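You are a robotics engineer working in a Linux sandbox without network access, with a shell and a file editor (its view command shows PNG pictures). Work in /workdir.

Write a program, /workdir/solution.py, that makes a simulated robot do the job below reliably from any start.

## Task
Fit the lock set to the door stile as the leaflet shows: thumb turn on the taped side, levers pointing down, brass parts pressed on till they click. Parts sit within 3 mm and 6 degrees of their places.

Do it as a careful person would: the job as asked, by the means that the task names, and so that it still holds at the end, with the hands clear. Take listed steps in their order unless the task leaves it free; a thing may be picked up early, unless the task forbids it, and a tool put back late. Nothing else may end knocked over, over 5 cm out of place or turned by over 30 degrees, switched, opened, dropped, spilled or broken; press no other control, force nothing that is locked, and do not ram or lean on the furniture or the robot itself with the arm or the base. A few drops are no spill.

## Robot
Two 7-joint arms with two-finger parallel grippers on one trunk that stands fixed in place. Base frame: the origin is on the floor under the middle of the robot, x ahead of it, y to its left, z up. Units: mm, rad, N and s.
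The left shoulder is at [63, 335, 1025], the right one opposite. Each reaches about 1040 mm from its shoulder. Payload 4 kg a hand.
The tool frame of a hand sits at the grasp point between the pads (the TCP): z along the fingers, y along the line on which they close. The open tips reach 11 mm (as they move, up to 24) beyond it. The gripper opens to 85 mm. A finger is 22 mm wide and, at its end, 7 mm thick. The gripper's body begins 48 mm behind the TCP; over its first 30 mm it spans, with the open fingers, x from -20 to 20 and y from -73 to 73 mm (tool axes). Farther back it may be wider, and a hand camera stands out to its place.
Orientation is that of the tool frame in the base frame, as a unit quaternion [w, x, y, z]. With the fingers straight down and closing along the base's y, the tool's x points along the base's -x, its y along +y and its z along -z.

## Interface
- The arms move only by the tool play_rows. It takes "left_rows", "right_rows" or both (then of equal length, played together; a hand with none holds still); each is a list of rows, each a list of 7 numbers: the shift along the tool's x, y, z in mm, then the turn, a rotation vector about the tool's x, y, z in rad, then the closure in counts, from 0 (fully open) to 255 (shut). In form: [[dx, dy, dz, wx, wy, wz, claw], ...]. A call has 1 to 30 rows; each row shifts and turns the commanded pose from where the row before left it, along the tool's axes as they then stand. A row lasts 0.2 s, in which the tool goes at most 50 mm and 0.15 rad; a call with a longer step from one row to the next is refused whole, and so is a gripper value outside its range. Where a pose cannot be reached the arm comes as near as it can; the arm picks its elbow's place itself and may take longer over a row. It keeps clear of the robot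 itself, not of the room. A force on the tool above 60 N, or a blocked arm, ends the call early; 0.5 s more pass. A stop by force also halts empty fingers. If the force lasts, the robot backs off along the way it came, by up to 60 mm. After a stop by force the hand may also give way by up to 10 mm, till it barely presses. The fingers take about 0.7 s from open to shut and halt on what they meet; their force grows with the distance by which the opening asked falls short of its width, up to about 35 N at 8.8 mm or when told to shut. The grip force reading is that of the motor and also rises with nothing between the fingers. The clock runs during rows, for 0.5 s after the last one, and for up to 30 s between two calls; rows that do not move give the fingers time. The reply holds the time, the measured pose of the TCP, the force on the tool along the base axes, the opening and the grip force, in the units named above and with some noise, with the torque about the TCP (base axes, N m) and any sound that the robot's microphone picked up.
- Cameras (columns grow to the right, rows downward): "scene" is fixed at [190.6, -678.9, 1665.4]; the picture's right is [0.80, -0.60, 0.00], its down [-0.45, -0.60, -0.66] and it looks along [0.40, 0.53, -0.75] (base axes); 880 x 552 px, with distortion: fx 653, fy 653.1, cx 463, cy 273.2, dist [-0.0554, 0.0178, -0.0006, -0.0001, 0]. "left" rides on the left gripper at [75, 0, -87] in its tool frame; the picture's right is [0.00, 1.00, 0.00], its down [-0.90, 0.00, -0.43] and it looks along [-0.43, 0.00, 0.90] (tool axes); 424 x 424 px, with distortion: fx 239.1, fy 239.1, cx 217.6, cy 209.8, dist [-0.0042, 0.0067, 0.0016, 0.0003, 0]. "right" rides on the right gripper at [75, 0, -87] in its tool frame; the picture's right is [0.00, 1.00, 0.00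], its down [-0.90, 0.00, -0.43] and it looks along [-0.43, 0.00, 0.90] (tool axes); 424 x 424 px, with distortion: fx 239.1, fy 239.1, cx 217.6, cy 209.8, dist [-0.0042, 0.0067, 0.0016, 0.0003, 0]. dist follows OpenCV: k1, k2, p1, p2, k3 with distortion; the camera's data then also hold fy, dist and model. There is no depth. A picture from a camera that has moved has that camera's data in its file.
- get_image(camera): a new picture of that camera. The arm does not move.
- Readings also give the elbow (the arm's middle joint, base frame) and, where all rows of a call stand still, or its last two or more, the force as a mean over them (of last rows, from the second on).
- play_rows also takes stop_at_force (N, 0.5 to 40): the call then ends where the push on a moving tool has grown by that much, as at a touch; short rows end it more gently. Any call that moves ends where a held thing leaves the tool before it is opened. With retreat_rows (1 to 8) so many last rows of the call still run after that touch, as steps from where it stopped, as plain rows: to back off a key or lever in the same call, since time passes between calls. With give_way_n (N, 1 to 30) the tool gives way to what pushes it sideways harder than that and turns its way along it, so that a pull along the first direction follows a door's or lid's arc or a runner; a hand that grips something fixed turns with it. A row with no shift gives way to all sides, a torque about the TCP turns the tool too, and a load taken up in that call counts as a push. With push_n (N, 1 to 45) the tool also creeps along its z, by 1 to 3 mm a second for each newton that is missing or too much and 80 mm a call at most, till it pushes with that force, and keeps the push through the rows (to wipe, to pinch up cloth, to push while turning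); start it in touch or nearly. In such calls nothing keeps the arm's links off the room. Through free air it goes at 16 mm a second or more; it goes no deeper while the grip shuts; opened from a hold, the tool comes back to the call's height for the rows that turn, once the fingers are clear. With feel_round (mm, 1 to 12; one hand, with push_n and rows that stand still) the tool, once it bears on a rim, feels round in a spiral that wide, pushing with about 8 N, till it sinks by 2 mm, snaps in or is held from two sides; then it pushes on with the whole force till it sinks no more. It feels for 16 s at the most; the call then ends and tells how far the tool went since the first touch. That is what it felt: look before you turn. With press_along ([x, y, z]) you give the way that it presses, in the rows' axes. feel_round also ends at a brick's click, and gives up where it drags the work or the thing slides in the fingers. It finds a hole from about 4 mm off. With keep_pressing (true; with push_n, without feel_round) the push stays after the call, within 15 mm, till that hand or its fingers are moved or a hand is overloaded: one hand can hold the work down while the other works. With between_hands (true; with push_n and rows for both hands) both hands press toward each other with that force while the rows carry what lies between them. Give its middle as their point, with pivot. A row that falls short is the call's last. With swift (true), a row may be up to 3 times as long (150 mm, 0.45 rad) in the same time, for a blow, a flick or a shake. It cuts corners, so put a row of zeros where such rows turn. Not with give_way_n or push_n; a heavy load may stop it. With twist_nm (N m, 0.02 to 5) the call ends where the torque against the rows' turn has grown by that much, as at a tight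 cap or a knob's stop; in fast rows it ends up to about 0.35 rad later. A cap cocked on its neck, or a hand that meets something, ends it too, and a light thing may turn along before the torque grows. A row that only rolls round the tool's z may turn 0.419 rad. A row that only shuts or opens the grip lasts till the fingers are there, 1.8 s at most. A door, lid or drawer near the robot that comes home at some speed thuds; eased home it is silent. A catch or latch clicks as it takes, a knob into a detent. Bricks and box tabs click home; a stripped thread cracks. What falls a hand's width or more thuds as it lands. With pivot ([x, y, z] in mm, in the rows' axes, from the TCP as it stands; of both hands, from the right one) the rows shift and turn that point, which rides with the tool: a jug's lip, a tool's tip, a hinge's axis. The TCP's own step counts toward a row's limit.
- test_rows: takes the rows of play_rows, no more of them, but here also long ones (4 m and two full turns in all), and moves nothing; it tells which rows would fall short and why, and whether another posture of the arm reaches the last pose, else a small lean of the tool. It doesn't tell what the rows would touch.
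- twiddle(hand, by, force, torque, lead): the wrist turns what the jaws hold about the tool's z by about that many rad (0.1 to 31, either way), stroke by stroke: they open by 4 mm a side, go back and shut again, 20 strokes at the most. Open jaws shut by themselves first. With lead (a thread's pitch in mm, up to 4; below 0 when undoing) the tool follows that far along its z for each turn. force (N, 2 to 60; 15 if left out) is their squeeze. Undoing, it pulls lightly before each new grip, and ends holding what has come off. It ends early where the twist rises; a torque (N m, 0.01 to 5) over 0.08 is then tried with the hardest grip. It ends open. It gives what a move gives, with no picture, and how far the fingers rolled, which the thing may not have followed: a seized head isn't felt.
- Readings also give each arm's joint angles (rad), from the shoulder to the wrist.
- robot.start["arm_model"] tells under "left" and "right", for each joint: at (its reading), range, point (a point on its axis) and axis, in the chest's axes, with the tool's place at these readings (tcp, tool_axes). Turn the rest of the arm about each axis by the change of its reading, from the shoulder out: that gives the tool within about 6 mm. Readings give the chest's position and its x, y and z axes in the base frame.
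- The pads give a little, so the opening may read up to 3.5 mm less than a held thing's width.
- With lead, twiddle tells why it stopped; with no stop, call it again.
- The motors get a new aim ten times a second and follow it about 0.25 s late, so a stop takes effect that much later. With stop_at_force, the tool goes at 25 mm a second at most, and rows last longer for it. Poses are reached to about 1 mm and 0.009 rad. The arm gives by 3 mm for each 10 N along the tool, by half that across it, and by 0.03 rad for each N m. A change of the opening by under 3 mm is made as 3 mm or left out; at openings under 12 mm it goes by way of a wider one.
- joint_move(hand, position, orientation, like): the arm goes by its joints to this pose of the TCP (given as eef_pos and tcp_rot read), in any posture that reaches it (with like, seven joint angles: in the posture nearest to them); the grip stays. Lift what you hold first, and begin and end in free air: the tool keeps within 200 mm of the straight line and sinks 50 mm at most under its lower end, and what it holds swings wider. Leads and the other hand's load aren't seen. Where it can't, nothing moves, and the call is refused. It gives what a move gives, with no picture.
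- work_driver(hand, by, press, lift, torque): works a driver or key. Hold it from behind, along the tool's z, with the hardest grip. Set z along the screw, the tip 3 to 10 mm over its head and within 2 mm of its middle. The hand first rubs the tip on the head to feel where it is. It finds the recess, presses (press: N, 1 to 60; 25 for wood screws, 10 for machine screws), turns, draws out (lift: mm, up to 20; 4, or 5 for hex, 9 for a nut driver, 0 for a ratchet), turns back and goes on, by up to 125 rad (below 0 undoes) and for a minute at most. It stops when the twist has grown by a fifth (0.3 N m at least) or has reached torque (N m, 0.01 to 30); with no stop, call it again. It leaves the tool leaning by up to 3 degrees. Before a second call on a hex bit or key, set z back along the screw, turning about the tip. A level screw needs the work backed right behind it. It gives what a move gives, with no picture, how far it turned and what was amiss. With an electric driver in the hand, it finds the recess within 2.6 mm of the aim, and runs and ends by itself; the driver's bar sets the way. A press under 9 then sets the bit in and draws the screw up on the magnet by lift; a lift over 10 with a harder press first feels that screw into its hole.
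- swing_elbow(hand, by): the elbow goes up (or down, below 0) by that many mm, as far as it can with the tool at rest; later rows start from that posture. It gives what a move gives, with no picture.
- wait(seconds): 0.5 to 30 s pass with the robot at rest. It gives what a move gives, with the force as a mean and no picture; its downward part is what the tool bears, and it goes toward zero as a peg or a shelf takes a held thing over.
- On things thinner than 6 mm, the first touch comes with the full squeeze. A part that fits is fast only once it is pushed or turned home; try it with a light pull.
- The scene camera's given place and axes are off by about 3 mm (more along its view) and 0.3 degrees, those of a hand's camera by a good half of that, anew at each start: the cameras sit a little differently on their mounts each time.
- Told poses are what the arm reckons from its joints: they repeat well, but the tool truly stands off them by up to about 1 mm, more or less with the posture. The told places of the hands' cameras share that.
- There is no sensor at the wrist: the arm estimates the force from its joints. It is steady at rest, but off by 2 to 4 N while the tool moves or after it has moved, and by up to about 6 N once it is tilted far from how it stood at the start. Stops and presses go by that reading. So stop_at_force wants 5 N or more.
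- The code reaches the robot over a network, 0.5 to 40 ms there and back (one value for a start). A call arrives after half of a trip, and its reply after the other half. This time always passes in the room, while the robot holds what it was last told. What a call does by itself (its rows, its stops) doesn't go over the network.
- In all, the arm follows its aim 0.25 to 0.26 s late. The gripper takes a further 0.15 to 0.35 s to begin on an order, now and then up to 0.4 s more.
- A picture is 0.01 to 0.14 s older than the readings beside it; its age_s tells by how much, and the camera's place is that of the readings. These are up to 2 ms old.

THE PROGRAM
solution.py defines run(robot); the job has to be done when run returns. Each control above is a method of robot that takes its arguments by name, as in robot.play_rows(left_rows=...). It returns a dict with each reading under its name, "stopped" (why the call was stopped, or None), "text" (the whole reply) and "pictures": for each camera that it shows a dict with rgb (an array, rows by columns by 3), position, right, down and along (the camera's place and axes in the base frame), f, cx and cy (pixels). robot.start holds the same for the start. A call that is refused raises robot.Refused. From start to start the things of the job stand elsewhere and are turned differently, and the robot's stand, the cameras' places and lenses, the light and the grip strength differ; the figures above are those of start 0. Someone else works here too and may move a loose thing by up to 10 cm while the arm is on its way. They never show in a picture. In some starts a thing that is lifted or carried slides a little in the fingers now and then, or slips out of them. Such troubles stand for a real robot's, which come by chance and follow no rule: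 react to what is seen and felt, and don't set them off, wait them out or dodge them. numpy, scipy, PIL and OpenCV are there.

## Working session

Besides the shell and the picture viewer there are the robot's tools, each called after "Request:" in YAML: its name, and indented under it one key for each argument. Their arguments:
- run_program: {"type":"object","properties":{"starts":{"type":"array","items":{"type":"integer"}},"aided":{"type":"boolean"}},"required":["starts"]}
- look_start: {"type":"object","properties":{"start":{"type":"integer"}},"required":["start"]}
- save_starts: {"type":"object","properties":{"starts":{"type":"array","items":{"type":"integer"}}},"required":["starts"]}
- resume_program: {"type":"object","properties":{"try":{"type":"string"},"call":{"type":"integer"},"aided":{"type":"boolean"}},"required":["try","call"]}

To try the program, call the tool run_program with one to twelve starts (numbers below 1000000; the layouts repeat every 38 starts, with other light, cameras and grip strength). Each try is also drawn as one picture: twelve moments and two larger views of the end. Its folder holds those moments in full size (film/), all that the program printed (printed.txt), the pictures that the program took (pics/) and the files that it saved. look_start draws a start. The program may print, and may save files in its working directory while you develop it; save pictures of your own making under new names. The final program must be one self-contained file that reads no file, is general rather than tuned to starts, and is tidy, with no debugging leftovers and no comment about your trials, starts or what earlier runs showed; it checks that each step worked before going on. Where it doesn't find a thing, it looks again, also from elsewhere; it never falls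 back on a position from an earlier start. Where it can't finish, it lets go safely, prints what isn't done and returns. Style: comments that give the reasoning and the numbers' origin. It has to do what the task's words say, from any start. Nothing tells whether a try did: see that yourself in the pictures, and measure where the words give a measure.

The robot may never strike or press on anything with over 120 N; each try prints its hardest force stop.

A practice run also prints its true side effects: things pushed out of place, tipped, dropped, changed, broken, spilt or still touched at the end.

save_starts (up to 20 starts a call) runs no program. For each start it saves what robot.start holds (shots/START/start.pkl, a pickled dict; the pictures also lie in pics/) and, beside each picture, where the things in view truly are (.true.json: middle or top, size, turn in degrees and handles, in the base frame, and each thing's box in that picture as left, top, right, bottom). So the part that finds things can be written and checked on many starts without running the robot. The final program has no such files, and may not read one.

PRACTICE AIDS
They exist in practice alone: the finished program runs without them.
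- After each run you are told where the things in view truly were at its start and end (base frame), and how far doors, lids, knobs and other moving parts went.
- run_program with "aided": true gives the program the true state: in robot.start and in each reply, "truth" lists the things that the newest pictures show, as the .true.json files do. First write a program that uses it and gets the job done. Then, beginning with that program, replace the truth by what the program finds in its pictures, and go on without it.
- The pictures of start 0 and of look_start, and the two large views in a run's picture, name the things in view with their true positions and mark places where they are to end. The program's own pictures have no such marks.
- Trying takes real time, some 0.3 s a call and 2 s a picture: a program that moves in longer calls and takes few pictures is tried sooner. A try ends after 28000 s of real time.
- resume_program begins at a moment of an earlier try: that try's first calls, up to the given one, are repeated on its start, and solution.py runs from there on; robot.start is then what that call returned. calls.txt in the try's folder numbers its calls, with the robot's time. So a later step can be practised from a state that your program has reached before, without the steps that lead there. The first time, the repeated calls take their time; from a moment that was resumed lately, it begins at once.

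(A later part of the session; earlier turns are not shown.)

View /workdir/w/m.png

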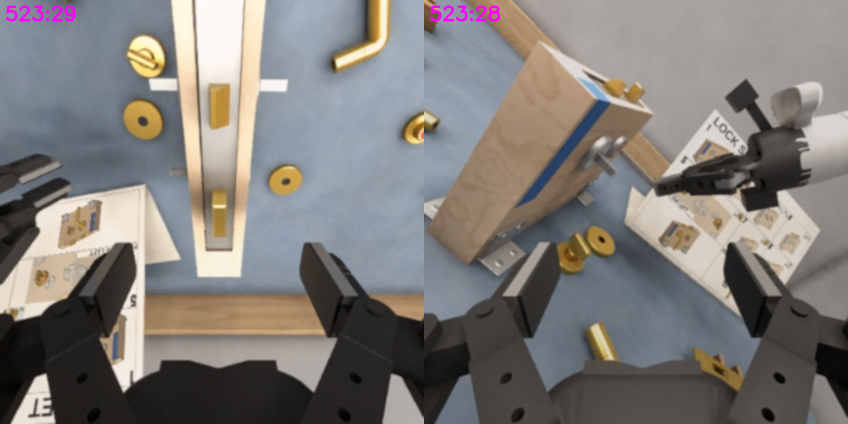

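```bash
cd /workdir; wc -l src/*.py; cat src/j_job.py
```

```text
    81 src/a_geom.py
   274 src/c_vision.py
   135 src/d_models.py
   517 src/e_arm.py
   208 src/f_find.py
   173 src/g_parts.py
   179 src/h_bench.py
   134 src/i_plan.py
    70 src/i_watch.py
   389 src/j_job.py
  2160 total
# ---------------------------------------------------------------------------
# The job.
# ---------------------------------------------------------------------------

LEFT, RIGHT = 1, -1  # the faces of the stile; the tape is on the right one


class Step:
    """A part's place in the stile's frame, its number in the leaflet and the spindle that it goes over."""

    def __init__(self, number, title, place, over=None):
        self.number, self.title, self.place, self.over = number, title, place, over
        self.side = int(np.sign(round(place[1, 3])))
        self.kind = title.removeprefix("left ").removeprefix("right ")


# The lock's forend lies under the 3 mm faceplate, a lever on its 10 mm rose.
STEPS = [Step(2, "lock", shift(z=-3)),
         Step(3, "long spindle", seat(RIGHT, LEVER_X) @ shift(z=-HALF_THICK)),
         Step(3, "short spindle", seat(RIGHT, TURN_X) @ shift(z=-HALF_THICK)),
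         Step(4, "faceplate", np.eye(4)),
         Step(5, "indicator", seat(LEFT, TURN_X), "short spindle"),
         Step(6, "thumb turn", seat(RIGHT, TURN_X), "short spindle"),
         Step(7, "right rose", seat(RIGHT, LEVER_X), "long spindle"),
         Step(7, "left rose", seat(LEFT, LEVER_X), "long spindle"),
         Step(8, "right lever", seat(RIGHT, LEVER_X) @ shift(z=10), "long spindle"),
         Step(8, "left lever", seat(LEFT, LEVER_X) @ shift(z=10), "long spindle")]


class Job:
    def __init__(self, robot):
        self.rig = Rig(robot)
        self.bench = Bench(self.rig)
        self.parts = {}  # by step

    # -- holding --

    def grasp(self, part, arm, grip, at):
        """Shut the fingers on a part that is `at` a pose."""
        arm.open_to(0)
        arm.rest()
        if not arm.holds(grip.width) and (grip.reach is grip.T or arm.width < grip.width):
            raise Trouble(f"the fingers shut to {arm.width:.0f} mm, not to {grip.width:.0f}")
        # The pads centre the part and square it up; only its place along them is as it was seen.
        off = inv(arm.at) @ at @ grip.T
        part.arm, part.grip = arm, grip
        self.note_hold(part, shift(off[0, 3], 0, off[2, 3]) @ turn(Y, rotvec(off)[1]) @ inv(grip.T))

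    def note_hold(self, part, held):
        part.held, part.arm.load = held, placed(held, part.kind.balls)

    def check_hold(self, part):
        if not part.arm.holds(part.grip.width):
            raise Trouble("it slipped out of the fingers")

    def let_go(self, arm, width):
        arm.open_to(width + LEEWAY)
        arm.load = np.zeros((0, 4))
        arm.withdraw()

    # -- from the bench to a hand --

    def pick(self, part, planner):
        """Take a part up, unless a closer look shows that it no longer lies as planned for."""
        plan = planner.pick(part.at)
        if plan is None:
            raise Trouble("no hand can get at it")
        _, arm, grip, T = plan
        part.failures.append((arm, grip))
        arm.other.park()
        arm.withdraw()
        arm.open_to(OPEN)
        arm.travel(T @ shift(z=-HOVER), approach(T, NEAR, 0))
        for distance in (NEAR, 0):
            self.bench.refresh(arm.look(), part, anew=distance > 0)
            if part.at is None:
                return
            planned = T
            T = min((part.at @ like @ grip.reach for like in part.kind.turns), key=lambda pose_: gap(pose_, planned)[1])
            length, angle = gap(T, planned)
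            if length > 25 or angle > 0.4 or np.isinf(planner.way_down(arm, T, grip)):
                return
            arm.open_to(grip.width + LEEWAY)
            arm.glide(T @ shift(z=-NEAR))
        if arm.creep(T, 8) and arm.creep(T, 8) and gap(arm.at, T)[0] > 2.5:
            raise Trouble("the fingers met something")
        arm.settle(T, 0.8)
        self.grasp(part, arm, grip, T @ inv(grip.T))
        part.failures.pop()
        self.bench.forget(part)
        # Straight up first: the lock stands 32 mm deep in its holder.
        arm.glide(shift(z=45) @ T, step=10)
        arm.withdraw()
        self.check_hold(part)

    def hand_over(self, part, meeting):
        _, tool, like, grip = meeting
        giver, taker, width = part.arm, part.arm.other, part.grip.width
        taker.park()
        giver.travel(tool, approach(tool, 70))
        T = giver.at @ part.held @ like @ grip.T
        taker.open_to(OPEN)
        taker.travel(T @ shift(z=-80), [T])
        self.check_hold(part)
        # The taker goes by what its own camera sees, as the two arms disagree by up to 2 mm.
        at = held_pose(part, taker.look(), giver.at, (2, 2, 2, 1.5, 1.5, 1.5), []) @ like
        taker.open_to(grip.width + LEEWAY)
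        taker.glide(at @ grip.T @ shift(z=-50))
        if taker.creep(at @ grip.T, 8) and taker.creep(at @ grip.T, 8):
            raise Trouble("the taking hand met something")
        taker.settle(at @ grip.T, 0.8)
        self.grasp(part, taker, grip, at)
        giver.haven, taker.haven = tool @ shift(z=-70), taker.aimed
        self.let_go(giver, width)
        giver.park()

    def set_down(self, part, planner):
        arm, grip = part.arm, part.grip
        lie, spot, T = planner.relay(arm, grip)
        arm.other.park()
        arm.travel(T @ shift(z=-HOVER), approach(T, NEAR, 0))
        T = T @ inv(grip.T) @ inv(part.held)
        arm.glide(shift(z=25) @ T)
        if arm.creep(shift(z=-1) @ T):
            arm.creep(shift(z=-1) @ T)
        part.arm, part.misses = None, 0
        self.bench.lay(part, lie, spot)
        self.let_go(arm, grip.width)

    # -- from the hand to its place --

    def touch(self, part, frame, beyond):
        """Creep with the finger tips up to the button of a part at `frame` (stile's frame), and `beyond`.

        Returns the arm and the way that it goes.
        """
        arm, T = touch_pose(self.bench, part, frame)
        route = [self.bench.stile @ pose(80 * frame[:3, 2]) @ T, self.bench.stile @ T]
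        arm.withdraw()
        arm.open_to(OPEN)
        if not len(arm.other.load):
            arm.make_way(route)
        arm.travel(route[0], route[1:])
        T, way = stile_in(self.bench, [arm.look()]) @ T, -(self.bench.stile @ frame)[:3, 2]
        arm.open_to(part.kind.button[1])
        arm.settle(pose(-(part.kind.short + 12) * way) @ T, 0.8)
        arm.tare()
        if not (arm.creep(pose(beyond * way) @ T, 10) and arm.creep(pose(beyond * way) @ T, 10)) and beyond <= 0:
            arm.settle(pose(beyond * way) @ T, 0.5)
        return arm, way

    def back_up(self, spindle, arm):
        """Hold finger tips at a spindle's end, since a light touch slides it through the lock."""
        self.touch(spindle, spindle.place if works_on(arm, spindle.place) else spindle.place @ UPSIDE_DOWN, beyond=-0.3)

    def press_home(self, part, arm, way):
        """Push till it clicks, which the parts do at 15 to 30 N."""
        for force in (24, 38):
            if "snap" not in self.rig.heard:
                arm.push(way, force)
        part.clicked |= "snap" in self.rig.heard

    def line_up(self, part, goal):
        """Hold a part just before its place; returns that place as the holding arm sees it."""
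        arm, kind, stile = part.arm, part.kind, self.bench.stile

        def tool(height):
            return stile @ goal @ shift(z=height) @ inv(part.held)

        def look():
            view = arm.look()
            view.screens.append((kind.model, arm.at @ part.held))
            self.check_hold(part)
            return view

        route = [tool(height) for height in (kind.entry + STAND_OFF, kind.entry, kind.short)]
        arm.other.park()
        arm.travel(shift(y=arm.side * kind.peek) @ route[0], route[1:])
        views = [look()]
        arm.haven = route[0]
        arm.glide(route[0])
        watch(self.bench, arm.other, part, route[1] @ part.held, lambda way: abs(way @ route[1][:3, 1]), route[1:])
        for height in (kind.entry + STAND_OFF, kind.entry):
            arm.glide(tool(height))
            views.append(look())
            stile, across = stile_in(self.bench, views), arm.other.look()
            # The stile is in both hands' pictures, and ties the one to the other.
            seen = stile_in(self.bench, [across], [hand_screen(arm), (kind.model, arm.at @ part.held)])
            hand = seen @ inv(stile) @ arm.at
            self.note_hold(part, inv(hand) @ held_pose(part, across, hand, (1.5, 0.25, 1.5, 0.4, 2, 0.4), [(STILE, seen)]))
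        return stile @ goal

    def feed(self, part, place, height):
        """Slide a lined-up part in as far as a height over its place, feeling round where it meets a rim."""
        arm, reached, feels = part.arm, np.inf, 0
        arm.settle(place @ shift(z=part.kind.entry) @ inv(part.held))
        arm.tare()
        self.rig.heard.clear()
        for _ in range(10):
            arm.creep(part.brought(place, height or -3))
            if part.off(place)[2] < height + 4:
                return
            # A stop with no headway since the last one is a rim, and not the wandering force reading.
            if part.off(place)[2] > reached - 1:
                feels += 1
                if feels > 3 or np.linalg.norm(part.off(place)[:2]) > 4:
                    break
                arm.rub(-place[:3, 2], 8, feel_round=3)
            reached = part.off(place)[2]
        if part.off(place)[2] > height + 4:
            raise Trouble("it doesn't go in")

    def centre_spindle(self, lever, place):
        """Draw the long spindle back from the bottom of the first lever's socket, 4 mm off its place.

        The second lever jams on it when canted by 6 degrees, and so drags it.  Pushed 6 mm aside
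        (about 8 N), the lever brakes it in the lock instead, and slides in again without it.
        """
        arm, cant = lever.arm, lever.held @ shift(z=8) @ turn(X, 6 * DEG) @ shift(z=-8) @ inv(lever.held)
        arm.glide(arm.aimed @ cant, step=12)
        arm.rest()
        drawn = lever.off(place)[2] + 4.5
        for _ in range(4):
            if abs(lever.off(place)[2] - drawn) > 0.7:
                arm.glide(lever.brought(place, drawn), step=2)
                arm.rest()
        arm.glide(arm.aimed @ inv(cant), step=12)
        arm.glide(pose(6 * place[:3, 1]) @ arm.aimed, step=3)
        arm.glide(lever.brought(place, 2), step=2)

    def insert(self, part, step, goal):
        arm, kind = part.arm, part.kind
        place = self.line_up(part, goal)
        way = -place[:3, 2]
        part.misses += 1
        # After a slide the fingers may stand further forward; what they can't push in is pressed later.
        short = next((h for h in kind.short + np.arange(5) if self.rig.room.gap(placed(
            self.bench.stile @ goal @ shift(z=h) @ inv(part.held), hand_balls(part.grip.width)), skip=[part]) > -1), None)
        if short is None:
            raise Trouble("it has slid too far in the fingers")
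        capped = any(other.over == step.over and other.side != step.side and other.kind != "rose" and self.parts[other].done
                     for other in STEPS)
        if step.over and not capped:
            self.back_up(self.bench.all(step.over)[0], arm.other)
        if step.kind == "lever" and capped:
            self.feed(part, place, 3)
            self.centre_spindle(part, place)
        else:
            self.feed(part, place, short)
        if short:
            arm.glide(part.brought(place, short))
        elif kind.clicks:
            self.press_home(part, arm, way)
        else:
            arm.push(way, 10)
        if step.kind == "lever" and not capped:
            # The second lever may or may not shove the spindle to the socket's bottom; this makes it certain.
            arm.other.creep(pose(-6 * way) @ arm.other.aimed)
        part.pressed, part.misses = not short, 0
        self.bench.fix(part, goal)
        self.let_go(arm, part.grip.width)

    def secure(self, part):
        """See whether a part is at its place; if not quite, push it the rest of the way with the finger tips."""
        out, silent = stands_out(self.bench, part), part.kind.clicks and not part.clicked
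        if part.pressed and abs(out) < 2 + 0.4 * min(part.misses, 3) and not (silent and part.misses < 4):
            if silent:
                print(f"The {part.kind.name} sits in its place, but no click was heard.")
            part.done = True
            return
        if part.misses > 4:
            raise Trouble("it doesn't go home")
        part.misses += 1
        self.rig.heard.clear()
        # A spindle that has gone in too far is pushed back from its other end.
        overshot = out < -2 and "spindle" in part.kind.name
        arm, way = self.touch(part, part.place @ UPSIDE_DOWN if overshot else part.place, beyond=3 if part.kind.clicks else 0)
        if part.kind.clicks:
            self.press_home(part, arm, way)
        if part.kind.clicks and not part.clicked:
            # It rests on a rim: the faceplate has only half a millimetre of room a side.
            arm.rub(way, 10, circling=2.5)
            self.press_home(part, arm, way)
        part.pressed = True
        arm.withdraw()

    # -- steps --

    def share_out(self):
        """Of two like parts, a rose is best taken on its own side, a lever on the other."""
        for step in STEPS:
            side = -step.side if step.kind == "lever" else step.side
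            spare = [part for part in self.bench.all(step.kind) if part not in self.parts.values()]
            self.parts[step] = max(spare, key=lambda part: 0 if part.at is None else side * (part.at - self.bench.stile)[1, 3])

    def next_step(self):
        """In the leaflet's order; within one of its numbers, first the part that lies nearest the stile,
        before the other one is in the way."""
        def order(step):
            at = self.parts[step].at
            return step.number, 0 if at is None else np.linalg.norm((at - self.bench.stile)[:2, 3])
        return min((step for step in STEPS if not self.parts[step].done), key=order, default=None)

    def advance(self, part, step, planner):
        """Do the next thing that the part needs."""
        if part.place is not None:
            self.secure(part)
        elif part.arm is None and part.at is None:
            self.bench.find(part)
        elif part.arm is None:
            self.pick(part, planner)
        elif part.misses > 1:
            self.set_down(part, planner)
        elif (part.arm, part.grip) in planner.finals:
            self.insert(part, step, planner.way_in(part.arm, part.grip)[1])
        elif planner.meeting(part.arm, part.grip):
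            self.hand_over(part, planner.meeting(part.arm, part.grip))
        else:
            self.set_down(part, planner)

    def recover(self, part, step):
        """After trouble: note whether the part is still held, and get the hands into free air."""
        if part.arm is not None:
            arm = part.arm
            arm.rest()
            if not arm.holds(part.grip.width):
                at = inv(self.bench.stile) @ arm.at @ part.held
                part.arm, part.last, part.disturbed, part.misses = None, arm.at[:3, 3], True, 0
                if gap(at, step.place)[0] < part.kind.entry:
                    self.bench.fix(part, min((step.place @ like for like in part.kind.turns), key=lambda T: gap(T, at)[1]))
        for arm in self.rig.arms:
            if arm is part.arm:
                arm.withdraw()
            else:
                self.let_go(arm, arm.width if arm.claw == 255 else arm.width - LEEWAY)

    def mind_pops(self):
        """A pop is a brass part coming loose: all that can have done so are to be seen to again."""
        if "pop" in self.rig.sounds:
            levers = [step.side for step in STEPS if step.kind == "lever" and self.parts[step].place is not None]
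            for step in STEPS:
                if step.over and not (step.kind == "rose" and step.side in levers):
                    self.parts[step].pressed = self.parts[step].done = False
                    self.parts[step].misses = 0
        self.rig.sounds.clear()

    def do(self, step):
        part = self.parts[step]
        planner, troubles = Planner(self.bench, part, step.place), []
        for _ in range(40):
            try:
                self.advance(part, step, planner)
            except Lost:
                self.bench.unfix(part)
            except Trouble as trouble:
                troubles.append(str(trouble))
                print(f"{step.title}: {trouble}")
                self.recover(part, step)
            if part.done:
                return
            if len(troubles) > 9 or "it wasn't found" in troubles:
                break
        if part.arm is not None:
            self.set_down(part, planner)
        raise Trouble(f"the {step.title} couldn't be fitted")

    def finish(self):
        """Take the hands out of the way."""
        for arm in self.rig.arms:
            try:
                arm.park()
            except Trouble as trouble:
                print(trouble)


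def run(robot):
    job = Job(robot)
    try:
        job.bench.survey()
        job.share_out()
        for _ in range(2 * len(STEPS)):
            if job.next_step():
                job.do(job.next_step())
                job.mind_pops()
    except Trouble as trouble:
        print(f"Stopped: {trouble}")
    job.finish()
    undone = [step.title for step in STEPS if step not in job.parts or not job.parts[step].done]
    print("Not done: " + ", ".join(undone) if undone else "The lock set is fitted.")
```

```bash
cd /workdir; cat src/e_arm.py
```

```text
# ---------------------------------------------------------------------------
# Moving.  The robot doesn't keep clear of the room, so postures are chosen here.
# ---------------------------------------------------------------------------

# Link lengths and joint ranges (less a margin) from the robot's arm model.
UPPER_ARM, FOREARM, HAND_LENGTH = 420.8, 314.4, 309.5
JOINT_RANGE = np.array([2.95, 2.1, 2.95, 2.45, 2.95, 1.97, 2.95])
OPEN = 85.0
OPEN_BALLS = hand_balls(OPEN)
TOUCH = 6.0  # N; the force reading wanders by up to 4 N while the tool moves
SLIP = "left the tool"  # how the robot words a stop for a part that has slipped out


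class Trouble(Exception):
    """Something didn't go as planned; the message says what."""


class Lost(Exception):
    """A part isn't seen at its place."""


def cheapest(options):
    """The least of tuples that begin with a cost, or None if none is finite."""
    return min((option for option in options if np.isfinite(option[0])), key=lambda option: option[0], default=None)


def eyes_round(point, distance, rises):
    """Places at a distance from a point: at each rise (degrees) a ring of them, about 25 degrees apart."""
    return [(rise, point + distance * apply(roll @ turn(Y, -rise * DEG), X))
            for rise in rises for roll in rolls(max(1, 4 * round(4 * np.cos(rise * DEG) + 0.4)))]


def placed(T, balls):
    return np.column_stack([apply(T, balls[:, :3]), balls[:, 3]])


def between(balls, others):
    """The least gap from each set of balls (..., n, 4) to other balls (m, 4)."""
    gaps = (cdist(balls[..., :3].reshape(-1, 3), others[:, :3]) - others[:, 3]).min(1)
    return (gaps.reshape(balls.shape[:-1]) - balls[..., 3]).min(-1)


class Room:
    """What stands about, as each thing's boxes and rods."""

    def __init__(self):
        self.things = {}
        self.top = np.zeros(2), np.zeros(2)  # the middle and the half sizes of the bench's top

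    def put(self, key, model, T):
        solids = [solid for solid in model if not isinstance(solid, Mark)]
        frames = [inv(T @ solid.frame @ pose((solid.low + solid.high) / 2))[:3] for solid in solids]
        self.things[key] = (np.array(frames), np.array([(solid.high - solid.low) / 2 for solid in solids]),
                            np.array([isinstance(solid, Rod) for solid in solids]))

    def remove(self, key):
        self.things.pop(key, None)

    def gap(self, balls, skip=()):
        """The least gap from each set of balls (..., n, 4) to any thing but those in `skip`."""
        frames, halves, rods = map(np.concatenate, zip(*(self.things[key] for key in self.things if key not in skip)))
        local = balls[..., :3] @ frames[:, :, :3].reshape(-1, 3).T + frames[:, :, 3].ravel()
        local = np.abs(local.reshape(*balls.shape[:-1], -1, 3))
        local[..., rods, 0], local[..., rods, 1] = np.hypot(local[..., rods, 0], local[..., rods, 1]), 0
        out = local - halves
        gaps = np.linalg.norm(np.maximum(out, 0), axis=-1) + np.minimum(out.max(-1), 0)
        return (gaps.min(-1) - balls[..., 3]).min(-1)

    def overhang(self, points):
        """How far points lie beyond the bench's edge (below 0: within it)."""
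        return (np.abs(points[..., :2] - self.top[0]) - self.top[1]).max(-1)

    def tightness(self, route, widths, part):
        """What it costs to have the hand at these poses and openings; inf where it would touch anything.

        Only the fingers may be at the part, and they may come close to other things too.
        """
        least = 10.0
        for T, width in itertools.product(route, widths):
            least = min(least, self.gap(placed(T, palm_balls(width))))
            if least < 0 or self.gap(placed(T, finger_balls(width)), skip=[part]) < 0:
                return np.inf
        return 0.3 * (10 - least)


def roll_pitch_roll(R):
    """Both ways to write rotations as turns about z, y and z."""
    angles = np.column_stack([np.arctan2(R[:, 1, 2], R[:, 0, 2]), np.arccos(np.clip(R[:, 2, 2], -1, 1)),
                              np.arctan2(R[:, 2, 1], -R[:, 2, 0])])
    return angles, (angles * (1, -1, 1) + (0, np.pi, 0)) % (2 * np.pi) - np.pi


class Arm:
    def __init__(self, rig, name):
        self.rig, self.name = rig, name
        self.side = 1 if name == "left" else -1
        self.model, self.chest = rig.reading["arm_model"][name], np.array(rig.reading["chest position"])
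        self.shoulder = self.chest + (60, self.side * 330, 0)
        # The two arms are mirror images: their roll joints count the opposite way.
        self.signs = np.array([-1, 1, 1, 1, 1, 1, 1]) if name == "left" else np.array([1, 1, -1, 1, -1, 1, -1])
        self.aimed = self.at  # rows add to the commanded pose, which isn't reported
        self.haven = self.at  # the pose in free air from which the hand last went in among things
        self.trail = [self.joints]  # the postures that it has swung through
        self.refused = []  # and those to which the robot wouldn't go
        self.idle_force = np.zeros(3)
        self.claw = 0
        self.load = np.zeros((0, 4))  # balls round what the hand holds, in the tool frame
        self.told_mount = self.mount = None
        # High on the arm's own side, where it is out of the way.
        self.parking = pose((380, self.side * 390, 1150)) @ turn(Z, 0.5 * self.side) @ aim((0, 0, 0), -Z, -X)

    @property
    def other(self):
        return self.rig.arm(-self.side)

    @property
    def at(self):
        w, x, y, z = self.rig.reading[self.name + "_tcp_rot"]
        return pose(self.rig.reading[self.name + "_eef_pos"], Rotation.from_quat([x, y, z, w]).as_matrix())

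    @property
    def joints(self):
        return np.array(self.rig.reading[self.name + "_joint angles"])

    @property
    def width(self):
        return float(np.clip(self.rig.reading[self.name + "_gripper_width"], 0, OPEN))

    @property
    def force(self):
        return np.array(self.rig.reading[self.name + "_ft_force"])

    def holds(self, width):
        """The pads give a little, so the opening may read up to 3.5 mm less than a held thing's width."""
        return max(width - 3.8, width / 2) < self.width < width + 1.6

    # -- kinematics --

    def chain(self, joints):
        """For rows of joint angles: a point on each joint's axis, the axes, and the tool's pose."""
        turned = np.atleast_2d(joints) - self.model["at"]
        ways = unit(self.model["axis"])
        turns = Rotation.from_rotvec((turned[..., None] * ways).reshape(-1, 3)).as_matrix().reshape(-1, 7, 3, 3)
        R, t = np.tile(np.eye(3), (len(turned), 1, 1)), np.tile(self.chest, (len(turned), 1))
        points, axes = [], []
        for joint, point in enumerate(np.array(self.model["point"])):
            points.append(R @ point + t)
            axes.append(R @ ways[joint])
            R = R @ turns[:, joint]
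            t = points[-1] - R @ point
        tool = np.tile(np.eye(4), (len(turned), 1, 1))
        tool[:, :3, :3], tool[:, :3, 3] = R @ np.transpose(self.model["tool_axes"]), R @ self.model["tcp"] + t
        return np.stack(points, 1), np.stack(axes, 1), tool

    def follow(self, joints, T):
        """From each row of joint angles, the nearest that reaches T, and whether it does."""
        for _ in range(6):
            points, axes, tool = self.chain(joints)
            # Turns are weighed by 200 mm, so that they count about as much as shifts.
            twist = Rotation.from_matrix(T[:3, :3] @ tool[:, :3, :3].transpose(0, 2, 1)).as_rotvec()
            miss = np.hstack([T[:3, 3] - tool[:, :3, 3], 200 * twist])
            reached = np.linalg.norm(miss, axis=1) < 1
            if reached.all():
                break
            J = np.dstack([np.cross(axes, tool[:, None, :3, 3] - points), 200 * axes])
            pull = np.linalg.solve(J.transpose(0, 2, 1) @ J + 25 * np.eye(6), miss[..., None])
            joints = joints + np.clip((J @ pull)[..., 0], -0.4, 0.4)
        # A straight elbow or wrist is singular, and the robot won't swing through it.
        return joints, reached & np.all(np.abs(joints) < JOINT_RANGE, axis=1) & (joints[:, 3] > 0.3) & (joints[:, 5] > 0.2)

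    def postures(self, T):
        """Joint angles that reach T, for elbow places from inboard over upright to level outboard.

        They are solved for an ideal shoulder, elbow and wrist, then refined on the arm's model.
        """
        span = apply(T, (0, 0, -HAND_LENGTH)) - self.shoulder
        length = np.linalg.norm(span)
        if not 260 < length < UPPER_ARM + FOREARM - 4:
            return np.zeros((0, 7))
        way, along = span / length, (UPPER_ARM ** 2 - FOREARM ** 2 + length ** 2) / (2 * length)
        up = unit(Z - way * way[2])
        swing = np.arange(-40, 91, 20)[:, None] * DEG
        elbow = along * way + np.sqrt(UPPER_ARM ** 2 - along ** 2) * (
            np.cos(swing) * up + np.sin(swing) * self.side * np.cross(up, way))
        upper, fore = unit(elbow), unit(span - elbow)
        hinge, bend = unit(np.cross(upper, fore)), np.arccos((upper * fore).sum(1))
        forward, backward = roll_pitch_roll(np.stack([np.cross(hinge, upper), hinge, upper], -1))
        shoulder = np.where(np.abs(forward[:, :1]) < 2.2, forward, backward)  # so that it faces the bench
        wrist = roll_pitch_roll(np.stack([np.cross(hinge, fore), hinge, fore], 1) @ (T[:3, :3] * (-1, -1, 1)))[0]
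        found, good = self.follow(np.column_stack([shoulder, bend, wrist]) * self.signs, T)
        return found[good]

    def body(self, joints, carried):
        """Balls round the arm, and the `carried` ones (tool frame), for each row of joint angles."""
        points, _, tool = self.chain(joints)
        shoulder, elbow, wrist = points[:, 1:2], points[:, 3:4], points[:, 5:6]
        share = np.array([0.4, 0.6, 0.8, 1.0])[:, None]
        centres = [shoulder + share * (elbow - shoulder), elbow + share * (wrist - elbow),
                   tool[:, None, :3, 3] + carried[:, :3] @ tool[:, :3, :3].transpose(0, 2, 1)]
        radii = np.r_[55, 55, 62, 72, 50, 50, 52, 62, carried[:, 3]]
        return np.dstack([np.concatenate(centres, 1), np.tile(radii, (len(tool), 1))])

    # -- orders --

    def play(self, rows, **options):
        """Play rows of six numbers; returns whether a touch that was asked for ended them."""
        for first in range(0, len(rows), 30):
            part = [[float(v) for v in row] + [self.claw] for row in rows[first:first + 30]]
            stopped = self.rig.order(self, "play_rows", **{self.name + "_rows": part}, **options)
            if stopped and not options and SLIP not in stopped:
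                raise Trouble(f"the {self.name} arm was {stopped}")
            if stopped or "push_n" in options:
                self.aimed = self.at
                return True
            for row in part:
                self.aimed = self.aimed @ shift(*row[:3]) @ turn(row[3:6])
        return False

    def glide(self, T, step=25.0, **options):
        """Go straight to T, by at most `step` mm and a like angle per row."""
        length, angle = gap(self.aimed, T)
        n = int(np.ceil(max(length / step, angle / (0.004 * step), 1)))
        poses = [blend(self.aimed, T, i / n) for i in range(n + 1)]
        moves = [inv(a) @ b for a, b in zip(poses, poses[1:])]
        return self.play([np.r_[move[:3, 3], rotvec(move)] for move in moves], **options)

    def creep(self, T, force=TOUCH):
        """Go slowly to T; returns whether the hand touched something on the way."""
        return self.glide(T, step=4.0, stop_at_force=force)

    def rest(self, rows=2):
        """Stand still; the force reading is then a mean."""
        self.play(np.zeros((rows, 6)))

    def settle(self, T, tolerance=0.3):
        """Get the TCP to T; joint friction leaves it up to 1 mm off, differently at each nudge."""
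        self.glide(T, step=15)
        for _ in range(8):
            error = inv(self.at) @ T
            if np.linalg.norm(error[:3, 3]) < tolerance and np.linalg.norm(rotvec(error)) < 0.004:
                return
            self.play([np.r_[0.8 * np.clip(error[:3, 3], -5, 5), 0.8 * np.clip(rotvec(error), -0.05, 0.05)], np.zeros(6)])
            self.aimed = T
        if gap(self.at, T)[0] > 2:
            raise Trouble(f"the {self.name} arm falls short of {np.round(T[:3, 3])}")

    def tare(self):
        """Note what the force reading shows in free air: up to 6 N, by the posture."""
        self.rest(3)
        self.idle_force = self.force

    def push(self, way, force):
        """Push along `way` (base axes) up to a force, and ease off; the arm gives about 1 mm for 2 N."""
        self.glide(pose((force / 2 + 5) * way) @ self.aimed, step=2, stop_at_force=force)

    def rub(self, way, force, circling=0.0, **options):
        """Keep a light push along `way`, at rest or going twice round; the robot goes by its raw reading."""
        along, share = way @ self.at[:3, :3], np.linspace(0, 1, 29 if circling else 5)[:, None]
        across = aim((0, 0, 0), along, Y)[:3, :2].T
        path = circling * np.sqrt(np.abs(np.sin(np.pi * share))) * np.sin(4 * np.pi * share + (0, np.pi / 2)) @ across
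        self.play(np.pad(np.diff(path, axis=0), ((0, 0), (0, 3))), press_along=along.tolist(),
                  push_n=float(np.clip(force - self.idle_force @ way, 5, 45)), **options)

    def open_to(self, width):
        """0 shuts the fingers with their full force."""
        claw = int(np.clip(round(255 * (1 - width / OPEN)), 0, 255))
        if claw != self.claw:
            self.claw = claw
            self.rest(1)

    def withdraw(self):
        """Go back into free air by the way the hand came; tips that leave a pressed part may pass for a slip."""
        for _ in range(3):
            if gap(self.aimed, self.haven)[0] > 3:
                self.glide(self.haven, step=12)

    def swing(self, T, joints, splits=3):
        """Go straight in joint space, in halves where the swing is wide; False if the robot refuses."""
        path = self.chain(np.linspace(self.joints, joints, 9))[2]
        stray = path[:, :3, 3] - np.linspace(path[0, :3, 3], path[-1, :3, 3], 9)
        sink = min(path[0, 2, 3], path[-1, 2, 3]) - path[:, 2, 3].min()
        if not splits or (np.linalg.norm(stray, axis=1).max() < 150 and sink < 30):
            x, y, z, w = Rotation.from_matrix(T[:3, :3]).as_quat().tolist()
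            try:
                stopped = self.rig.order(self, "joint_move", hand=self.name, position=T[:3, 3].tolist(),
                                         orientation=[w, x, y, z], like=joints.tolist())
            except self.rig.robot.Refused:
                self.refused.append(joints)
                if splits < 2:
                    return False
            else:
                if stopped:
                    raise Trouble(f"the {self.name} arm was {stopped}")
                self.aimed = self.haven = T
                self.trail.append(self.joints)
                return True
        return self.swing(path[4], (self.joints + joints) / 2, splits - 1) and self.swing(T, joints, splits - 1)

    # -- planning --

    def carried(self):
        return np.vstack([hand_balls(self.width), self.load])

    def surround(self, parked=False):
        """Balls round the robot's two columns and round the other arm, as it is or as it will be parked."""
        columns = np.array([[*(arm.shoulder - z * Z), 60] for arm in self.rig.arms for z in (0, 100, 200)])
        return np.vstack([columns, self.other.parked if parked else self.other.body(self.other.joints, self.other.carried())[0]])

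    def parked(self):
        postures = self.postures(self.parking)
        return self.body(postures[np.abs(postures[:, 2]).argmin()], OPEN_BALLS)[0]

    def room(self, joints, carried, surround):
        """The least gap to the room and to the robot itself, per row of joint angles."""
        balls = self.body(joints, carried)
        return np.minimum(self.rig.room.gap(balls), between(balls[:, 1:], surround) - 10)

    def awkwardness(self, joints, route, surround):
        """What it costs to go along the poses in straight moves from each posture (inf: it can't).

        A joint near its end, a nearly straight wrist or elbow, things near the arm and past refusals all count.
        """
        cost = 0.5 * sum((np.linalg.norm(joints - refused, axis=1) < 0.6 for refused in self.refused), np.zeros(len(joints)))
        for T in route if len(joints) else ():
            joints, good = self.follow(joints, T)
            room = self.room(joints, WRIST_BALLS, surround)
            strain = np.column_stack([np.abs(joints) - (JOINT_RANGE - 0.35), 0.45 - joints[:, 5], 0.55 - joints[:, 3]])
            here = 20 * (np.maximum(strain, 0) ** 2).sum(1) + np.maximum(70 - room, 0) / 25
            cost = np.maximum(cost, np.where(good & (room > 15), here, np.inf))
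        return cost

    def across(self, T):
        """What it costs to reach over to the other arm's side."""
        return max(-self.side * T[1, 3] - 100, 0) / 300

    def effort(self, route):
        """The cost of a route in the best posture, with the other arm parked."""
        surround = self.surround(parked=True)
        cost = self.awkwardness(self.postures(route[0]), route, surround).min(initial=np.inf) + self.across(route[0])
        cost += max(80 - between(placed(route[0], OPEN_BALLS), surround), 0) / 10
        return cost + 3 * max(cost - 2.5, 0) ** 2  # near the limit a small correction may be out of reach

    def is_clear(self, path, surround):
        """Whether rows of joint angles keep 30 mm off everything, or what their ends do if that is less."""
        carried = self.carried()
        tcp, ends = self.chain(path)[2][:, :3, 3], self.room(path[[0, -1]], carried, surround)
        need = np.min([ends[i] - 3 + 0.1 * np.linalg.norm(tcp - tcp[i], axis=1) for i in (0, -1)], axis=0)
        need = np.minimum(need, 30)
        if tcp[:, 0].min() < 150:  # nothing is known of what stands beside and behind the robot
            return False
        return all(np.all(self.room(path[::every], carried, surround) >= need[::every]) for every in (6, 1))

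    def stops(self, ends, surround):
        """Postures in free air to go by: those it came by, above or behind the `ends`, and strewn between."""
        chance = self.rig.chance

        def raised(joints, angle):  # a raised shoulder lifts the hand
            return joints - np.sign(joints[:, 1:2]) * angle * np.eye(7)[1]

        stops = self.trail[-6:] + [raised(ends, angle) for angle in (0.15, 0.3, 0.5)]
        for end, far in itertools.product(ends[:2, None], (60, 110, 160, 220)):
            T = self.chain(end)[2][0]
            for moved in (shift(z=far) @ T, T @ shift(z=-far), shift(*chance.normal(size=2) * 70, far) @ T):
                joints, good = self.follow(end, moved)
                stops.append(joints[good])
        strewn = ends[0] + chance.uniform(0, 1, (200, 1)) * (chance.choice(ends[1:], 200) - ends[0])
        strewn += chance.normal(size=(200, 7)) * chance.uniform(0.1, 0.7, (200, 1))
        stops = np.vstack([*stops, raised(strewn, chance.uniform(0, 0.4, (200, 1)))])
        stops = stops[np.all(np.abs(stops) < JOINT_RANGE, axis=1) & (stops[:, 3] > 0.3) & (stops[:, 5] > 0.2)]
        return stops[self.room(stops, self.carried(), surround) > 35][:100]

    def hazard(self, path):
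        """What it adds to the length of a path that a slipping part would fall far, or off the bench."""
        tcp = self.chain(path)[2][:, :3, 3]
        share = np.maximum(tcp[:, 2] - 950, 0) / 150 + 4.0 * (self.rig.room.overhang(tcp) > -40)
        return np.linalg.norm(path[-1] - path[0]) * share.mean() if len(self.load) else 0.0

    def courses(self, goals, costs, surround):
        """Clear courses to the goal postures, the shortest first; legs are checked only as they come up."""
        nodes = np.vstack([self.joints, goals])
        nodes = np.vstack([nodes, self.stops(nodes, surround)])
        lengths, checked = cdist(nodes, nodes) + 0.3, set()
        for tries in range(1000):
            far, before = dijkstra(lengths, indices=0, return_predecessors=True)
            course = [1 + np.argmin(far[1:1 + len(goals)] + 3 * costs)]
            if np.isinf(far[course[0]]):
                return
            while course[0]:
                course.insert(0, before[course[0]])
            legs = list(zip(course, course[1:]))
            if checked.issuperset(legs):
                yield nodes[course[1:]]
                lengths[legs[-1]] = np.inf
            for a, b in set(legs) - checked:
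                path = np.linspace(nodes[a], nodes[b], 3 + int(np.abs(nodes[b] - nodes[a]).max() / 0.05))
                checked |= {(a, b), (b, a)}
                lengths[a, b] += self.hazard(path) * (tries < 500) if self.is_clear(path, surround) else np.inf
                lengths[b, a] = lengths[a, b]

    def travel(self, T, then=(), ask=True):
        """Go to T through free air, in a posture that suits the straight moves to the poses `then`.

        If the way is barred, an idle other arm is asked to leave.
        """
        self.withdraw()
        route, surround = [T, *then], self.surround()
        goals = self.postures(T)
        costs = self.awkwardness(goals, route, surround)
        if not np.isfinite(costs).any():
            raise Trouble(f"the {self.name} arm can't reach {np.round(T[:3, 3])}")
        length, angle = gap(self.at, T)
        if length < 120 and angle < 0.4:
            path = [self.joints]
            for share in np.linspace(0.2, 1, 5):
                path.append(self.follow(path[-1][None], blend(self.at, T, share))[0][0])
            if self.awkwardness(path[-1][None], route, surround)[0] < costs.min() + 0.4 and self.is_clear(np.array(path), surround):
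                self.haven = T
                self.glide(T)
                return
        best = np.argsort(costs + 0.15 * np.abs(goals - self.joints).sum(1))[:min(4, np.isfinite(costs).sum())]
        for attempt in range(4):
            # After a refusal another course is tried, from wherever the arm has got to.
            for *stops, goal in itertools.islice(self.courses(goals[best], costs[best], surround), attempt, attempt + 1):
                if all(self.swing(self.chain(stop)[2][0], stop) for stop in stops) and self.swing(T, goal):
                    return
        if not ask or self.other.claw == 255 or self.other.is_parked:
            raise Trouble(f"the {self.name} arm finds no clear way to {np.round(T[:3, 3])}")
        self.other.travel(self.other.parking, ask=False)
        self.travel(T, then)

    def make_way(self, route):
        """Send the other arm away if it hinders this one on a route."""
        surround = self.surround()
        if (min(between(placed(T, self.carried()), surround) for T in route) < 30
                or self.awkwardness(self.postures(route[0]), route, surround).min(initial=np.inf) > 1.5):
            self.other.park()

    @property
    def is_parked(self):
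        return gap(self.aimed, self.parking)[0] < 3

    def park(self):
        if not self.is_parked:
            self.travel(self.parking)

    # -- the hand's camera --

    def calibrate(self, picture):
        """Find where the camera really sits from a picture of the open fingers."""
        self.told_mount = inv(self.at) @ View(picture).frame
        views = [View(picture, MOUNT)]
        T = scan(OPEN_HAND, np.eye(4), views, spread(4, 4, 7, step=0.5))
        self.mount = inv(fit(OPEN_HAND, T, views, (1.5, 1.5, 2, 0.15, 0.15, 0.15), reach=2.5)[0]) @ MOUNT

    def view(self, picture):
        tool = View(picture).frame @ inv(self.told_mount)
        return View(picture, tool @ self.mount, [(hand_shape(self.width), tool)])

    def look(self):
        """Pictures are a little older than their poses, so the hand comes to rest first."""
        self.rest()
        return self.view(self.rig.picture(self.name))

    def face(self, point, eyes, avoid=np.zeros((0, 4))):
        """Aim the camera at a point from the best of some eyes (cost, place) that the arm comfortably gets to."""
        self.withdraw()
        self.open_to(OPEN)
        surround, options = np.vstack([self.surround(), avoid]), []
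        for cost, eye in sorted(eyes, key=lambda item: item[0]):
            if cheapest(options) and cheapest(options)[0] < cost + 0.7:
                break
            for roll in rolls(8):
                # Tipped by 9 degrees, since the fingers fill the bottom of the picture.
                T = aim(eye, point - eye, Y) @ roll @ turn(X, -9 * DEG) @ inv(self.mount)
                room = min(self.rig.room.gap(placed(T, OPEN_BALLS)), between(placed(T, OPEN_BALLS), surround))
                if room > 35:
                    goals = self.postures(T)
                    costs = self.awkwardness(goals, [T], surround) + 0.1 * np.abs(goals - self.joints).sum(1)
                    options.append((cost + costs.min(initial=np.inf) + self.across(T) + max(70 - room, 0) / 40, T))
        if not cheapest(options):
            raise Trouble(f"the {self.name} arm can't look at {np.round(point)}")
        self.travel(cheapest(options)[1])


class Rig:
    """The robot with its newest readings."""

    def __init__(self, robot):
        self.robot, self.reading = robot, robot.start
        self.arms = Arm(self, "left"), Arm(self, "right")
        self.room = Room()
        self.heard, self.sounds = [], []
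        self.chance = np.random.default_rng(0)

    def arm(self, side):
        return self.arms[0 if side > 0 else 1]

    def order(self, arm, control, **arguments):
        """Returns why the move was stopped, or None."""
        self.reading = getattr(self.robot, control)(**arguments)
        heard = re.findall(r"[a-z]+", str(self.reading.get("heard") or ""))
        self.heard += heard
        self.sounds += heard
        stopped = self.reading["stopped"]
        if stopped:
            arm.aimed = arm.at
            if control == "joint_move":
                arm.haven = arm.at
            if SLIP in stopped and len(arm.load):
                raise Trouble("it slipped out of the fingers")
        return stopped

    def picture(self, camera):
        return self.robot.get_image(camera=camera)["pictures"][camera]
```

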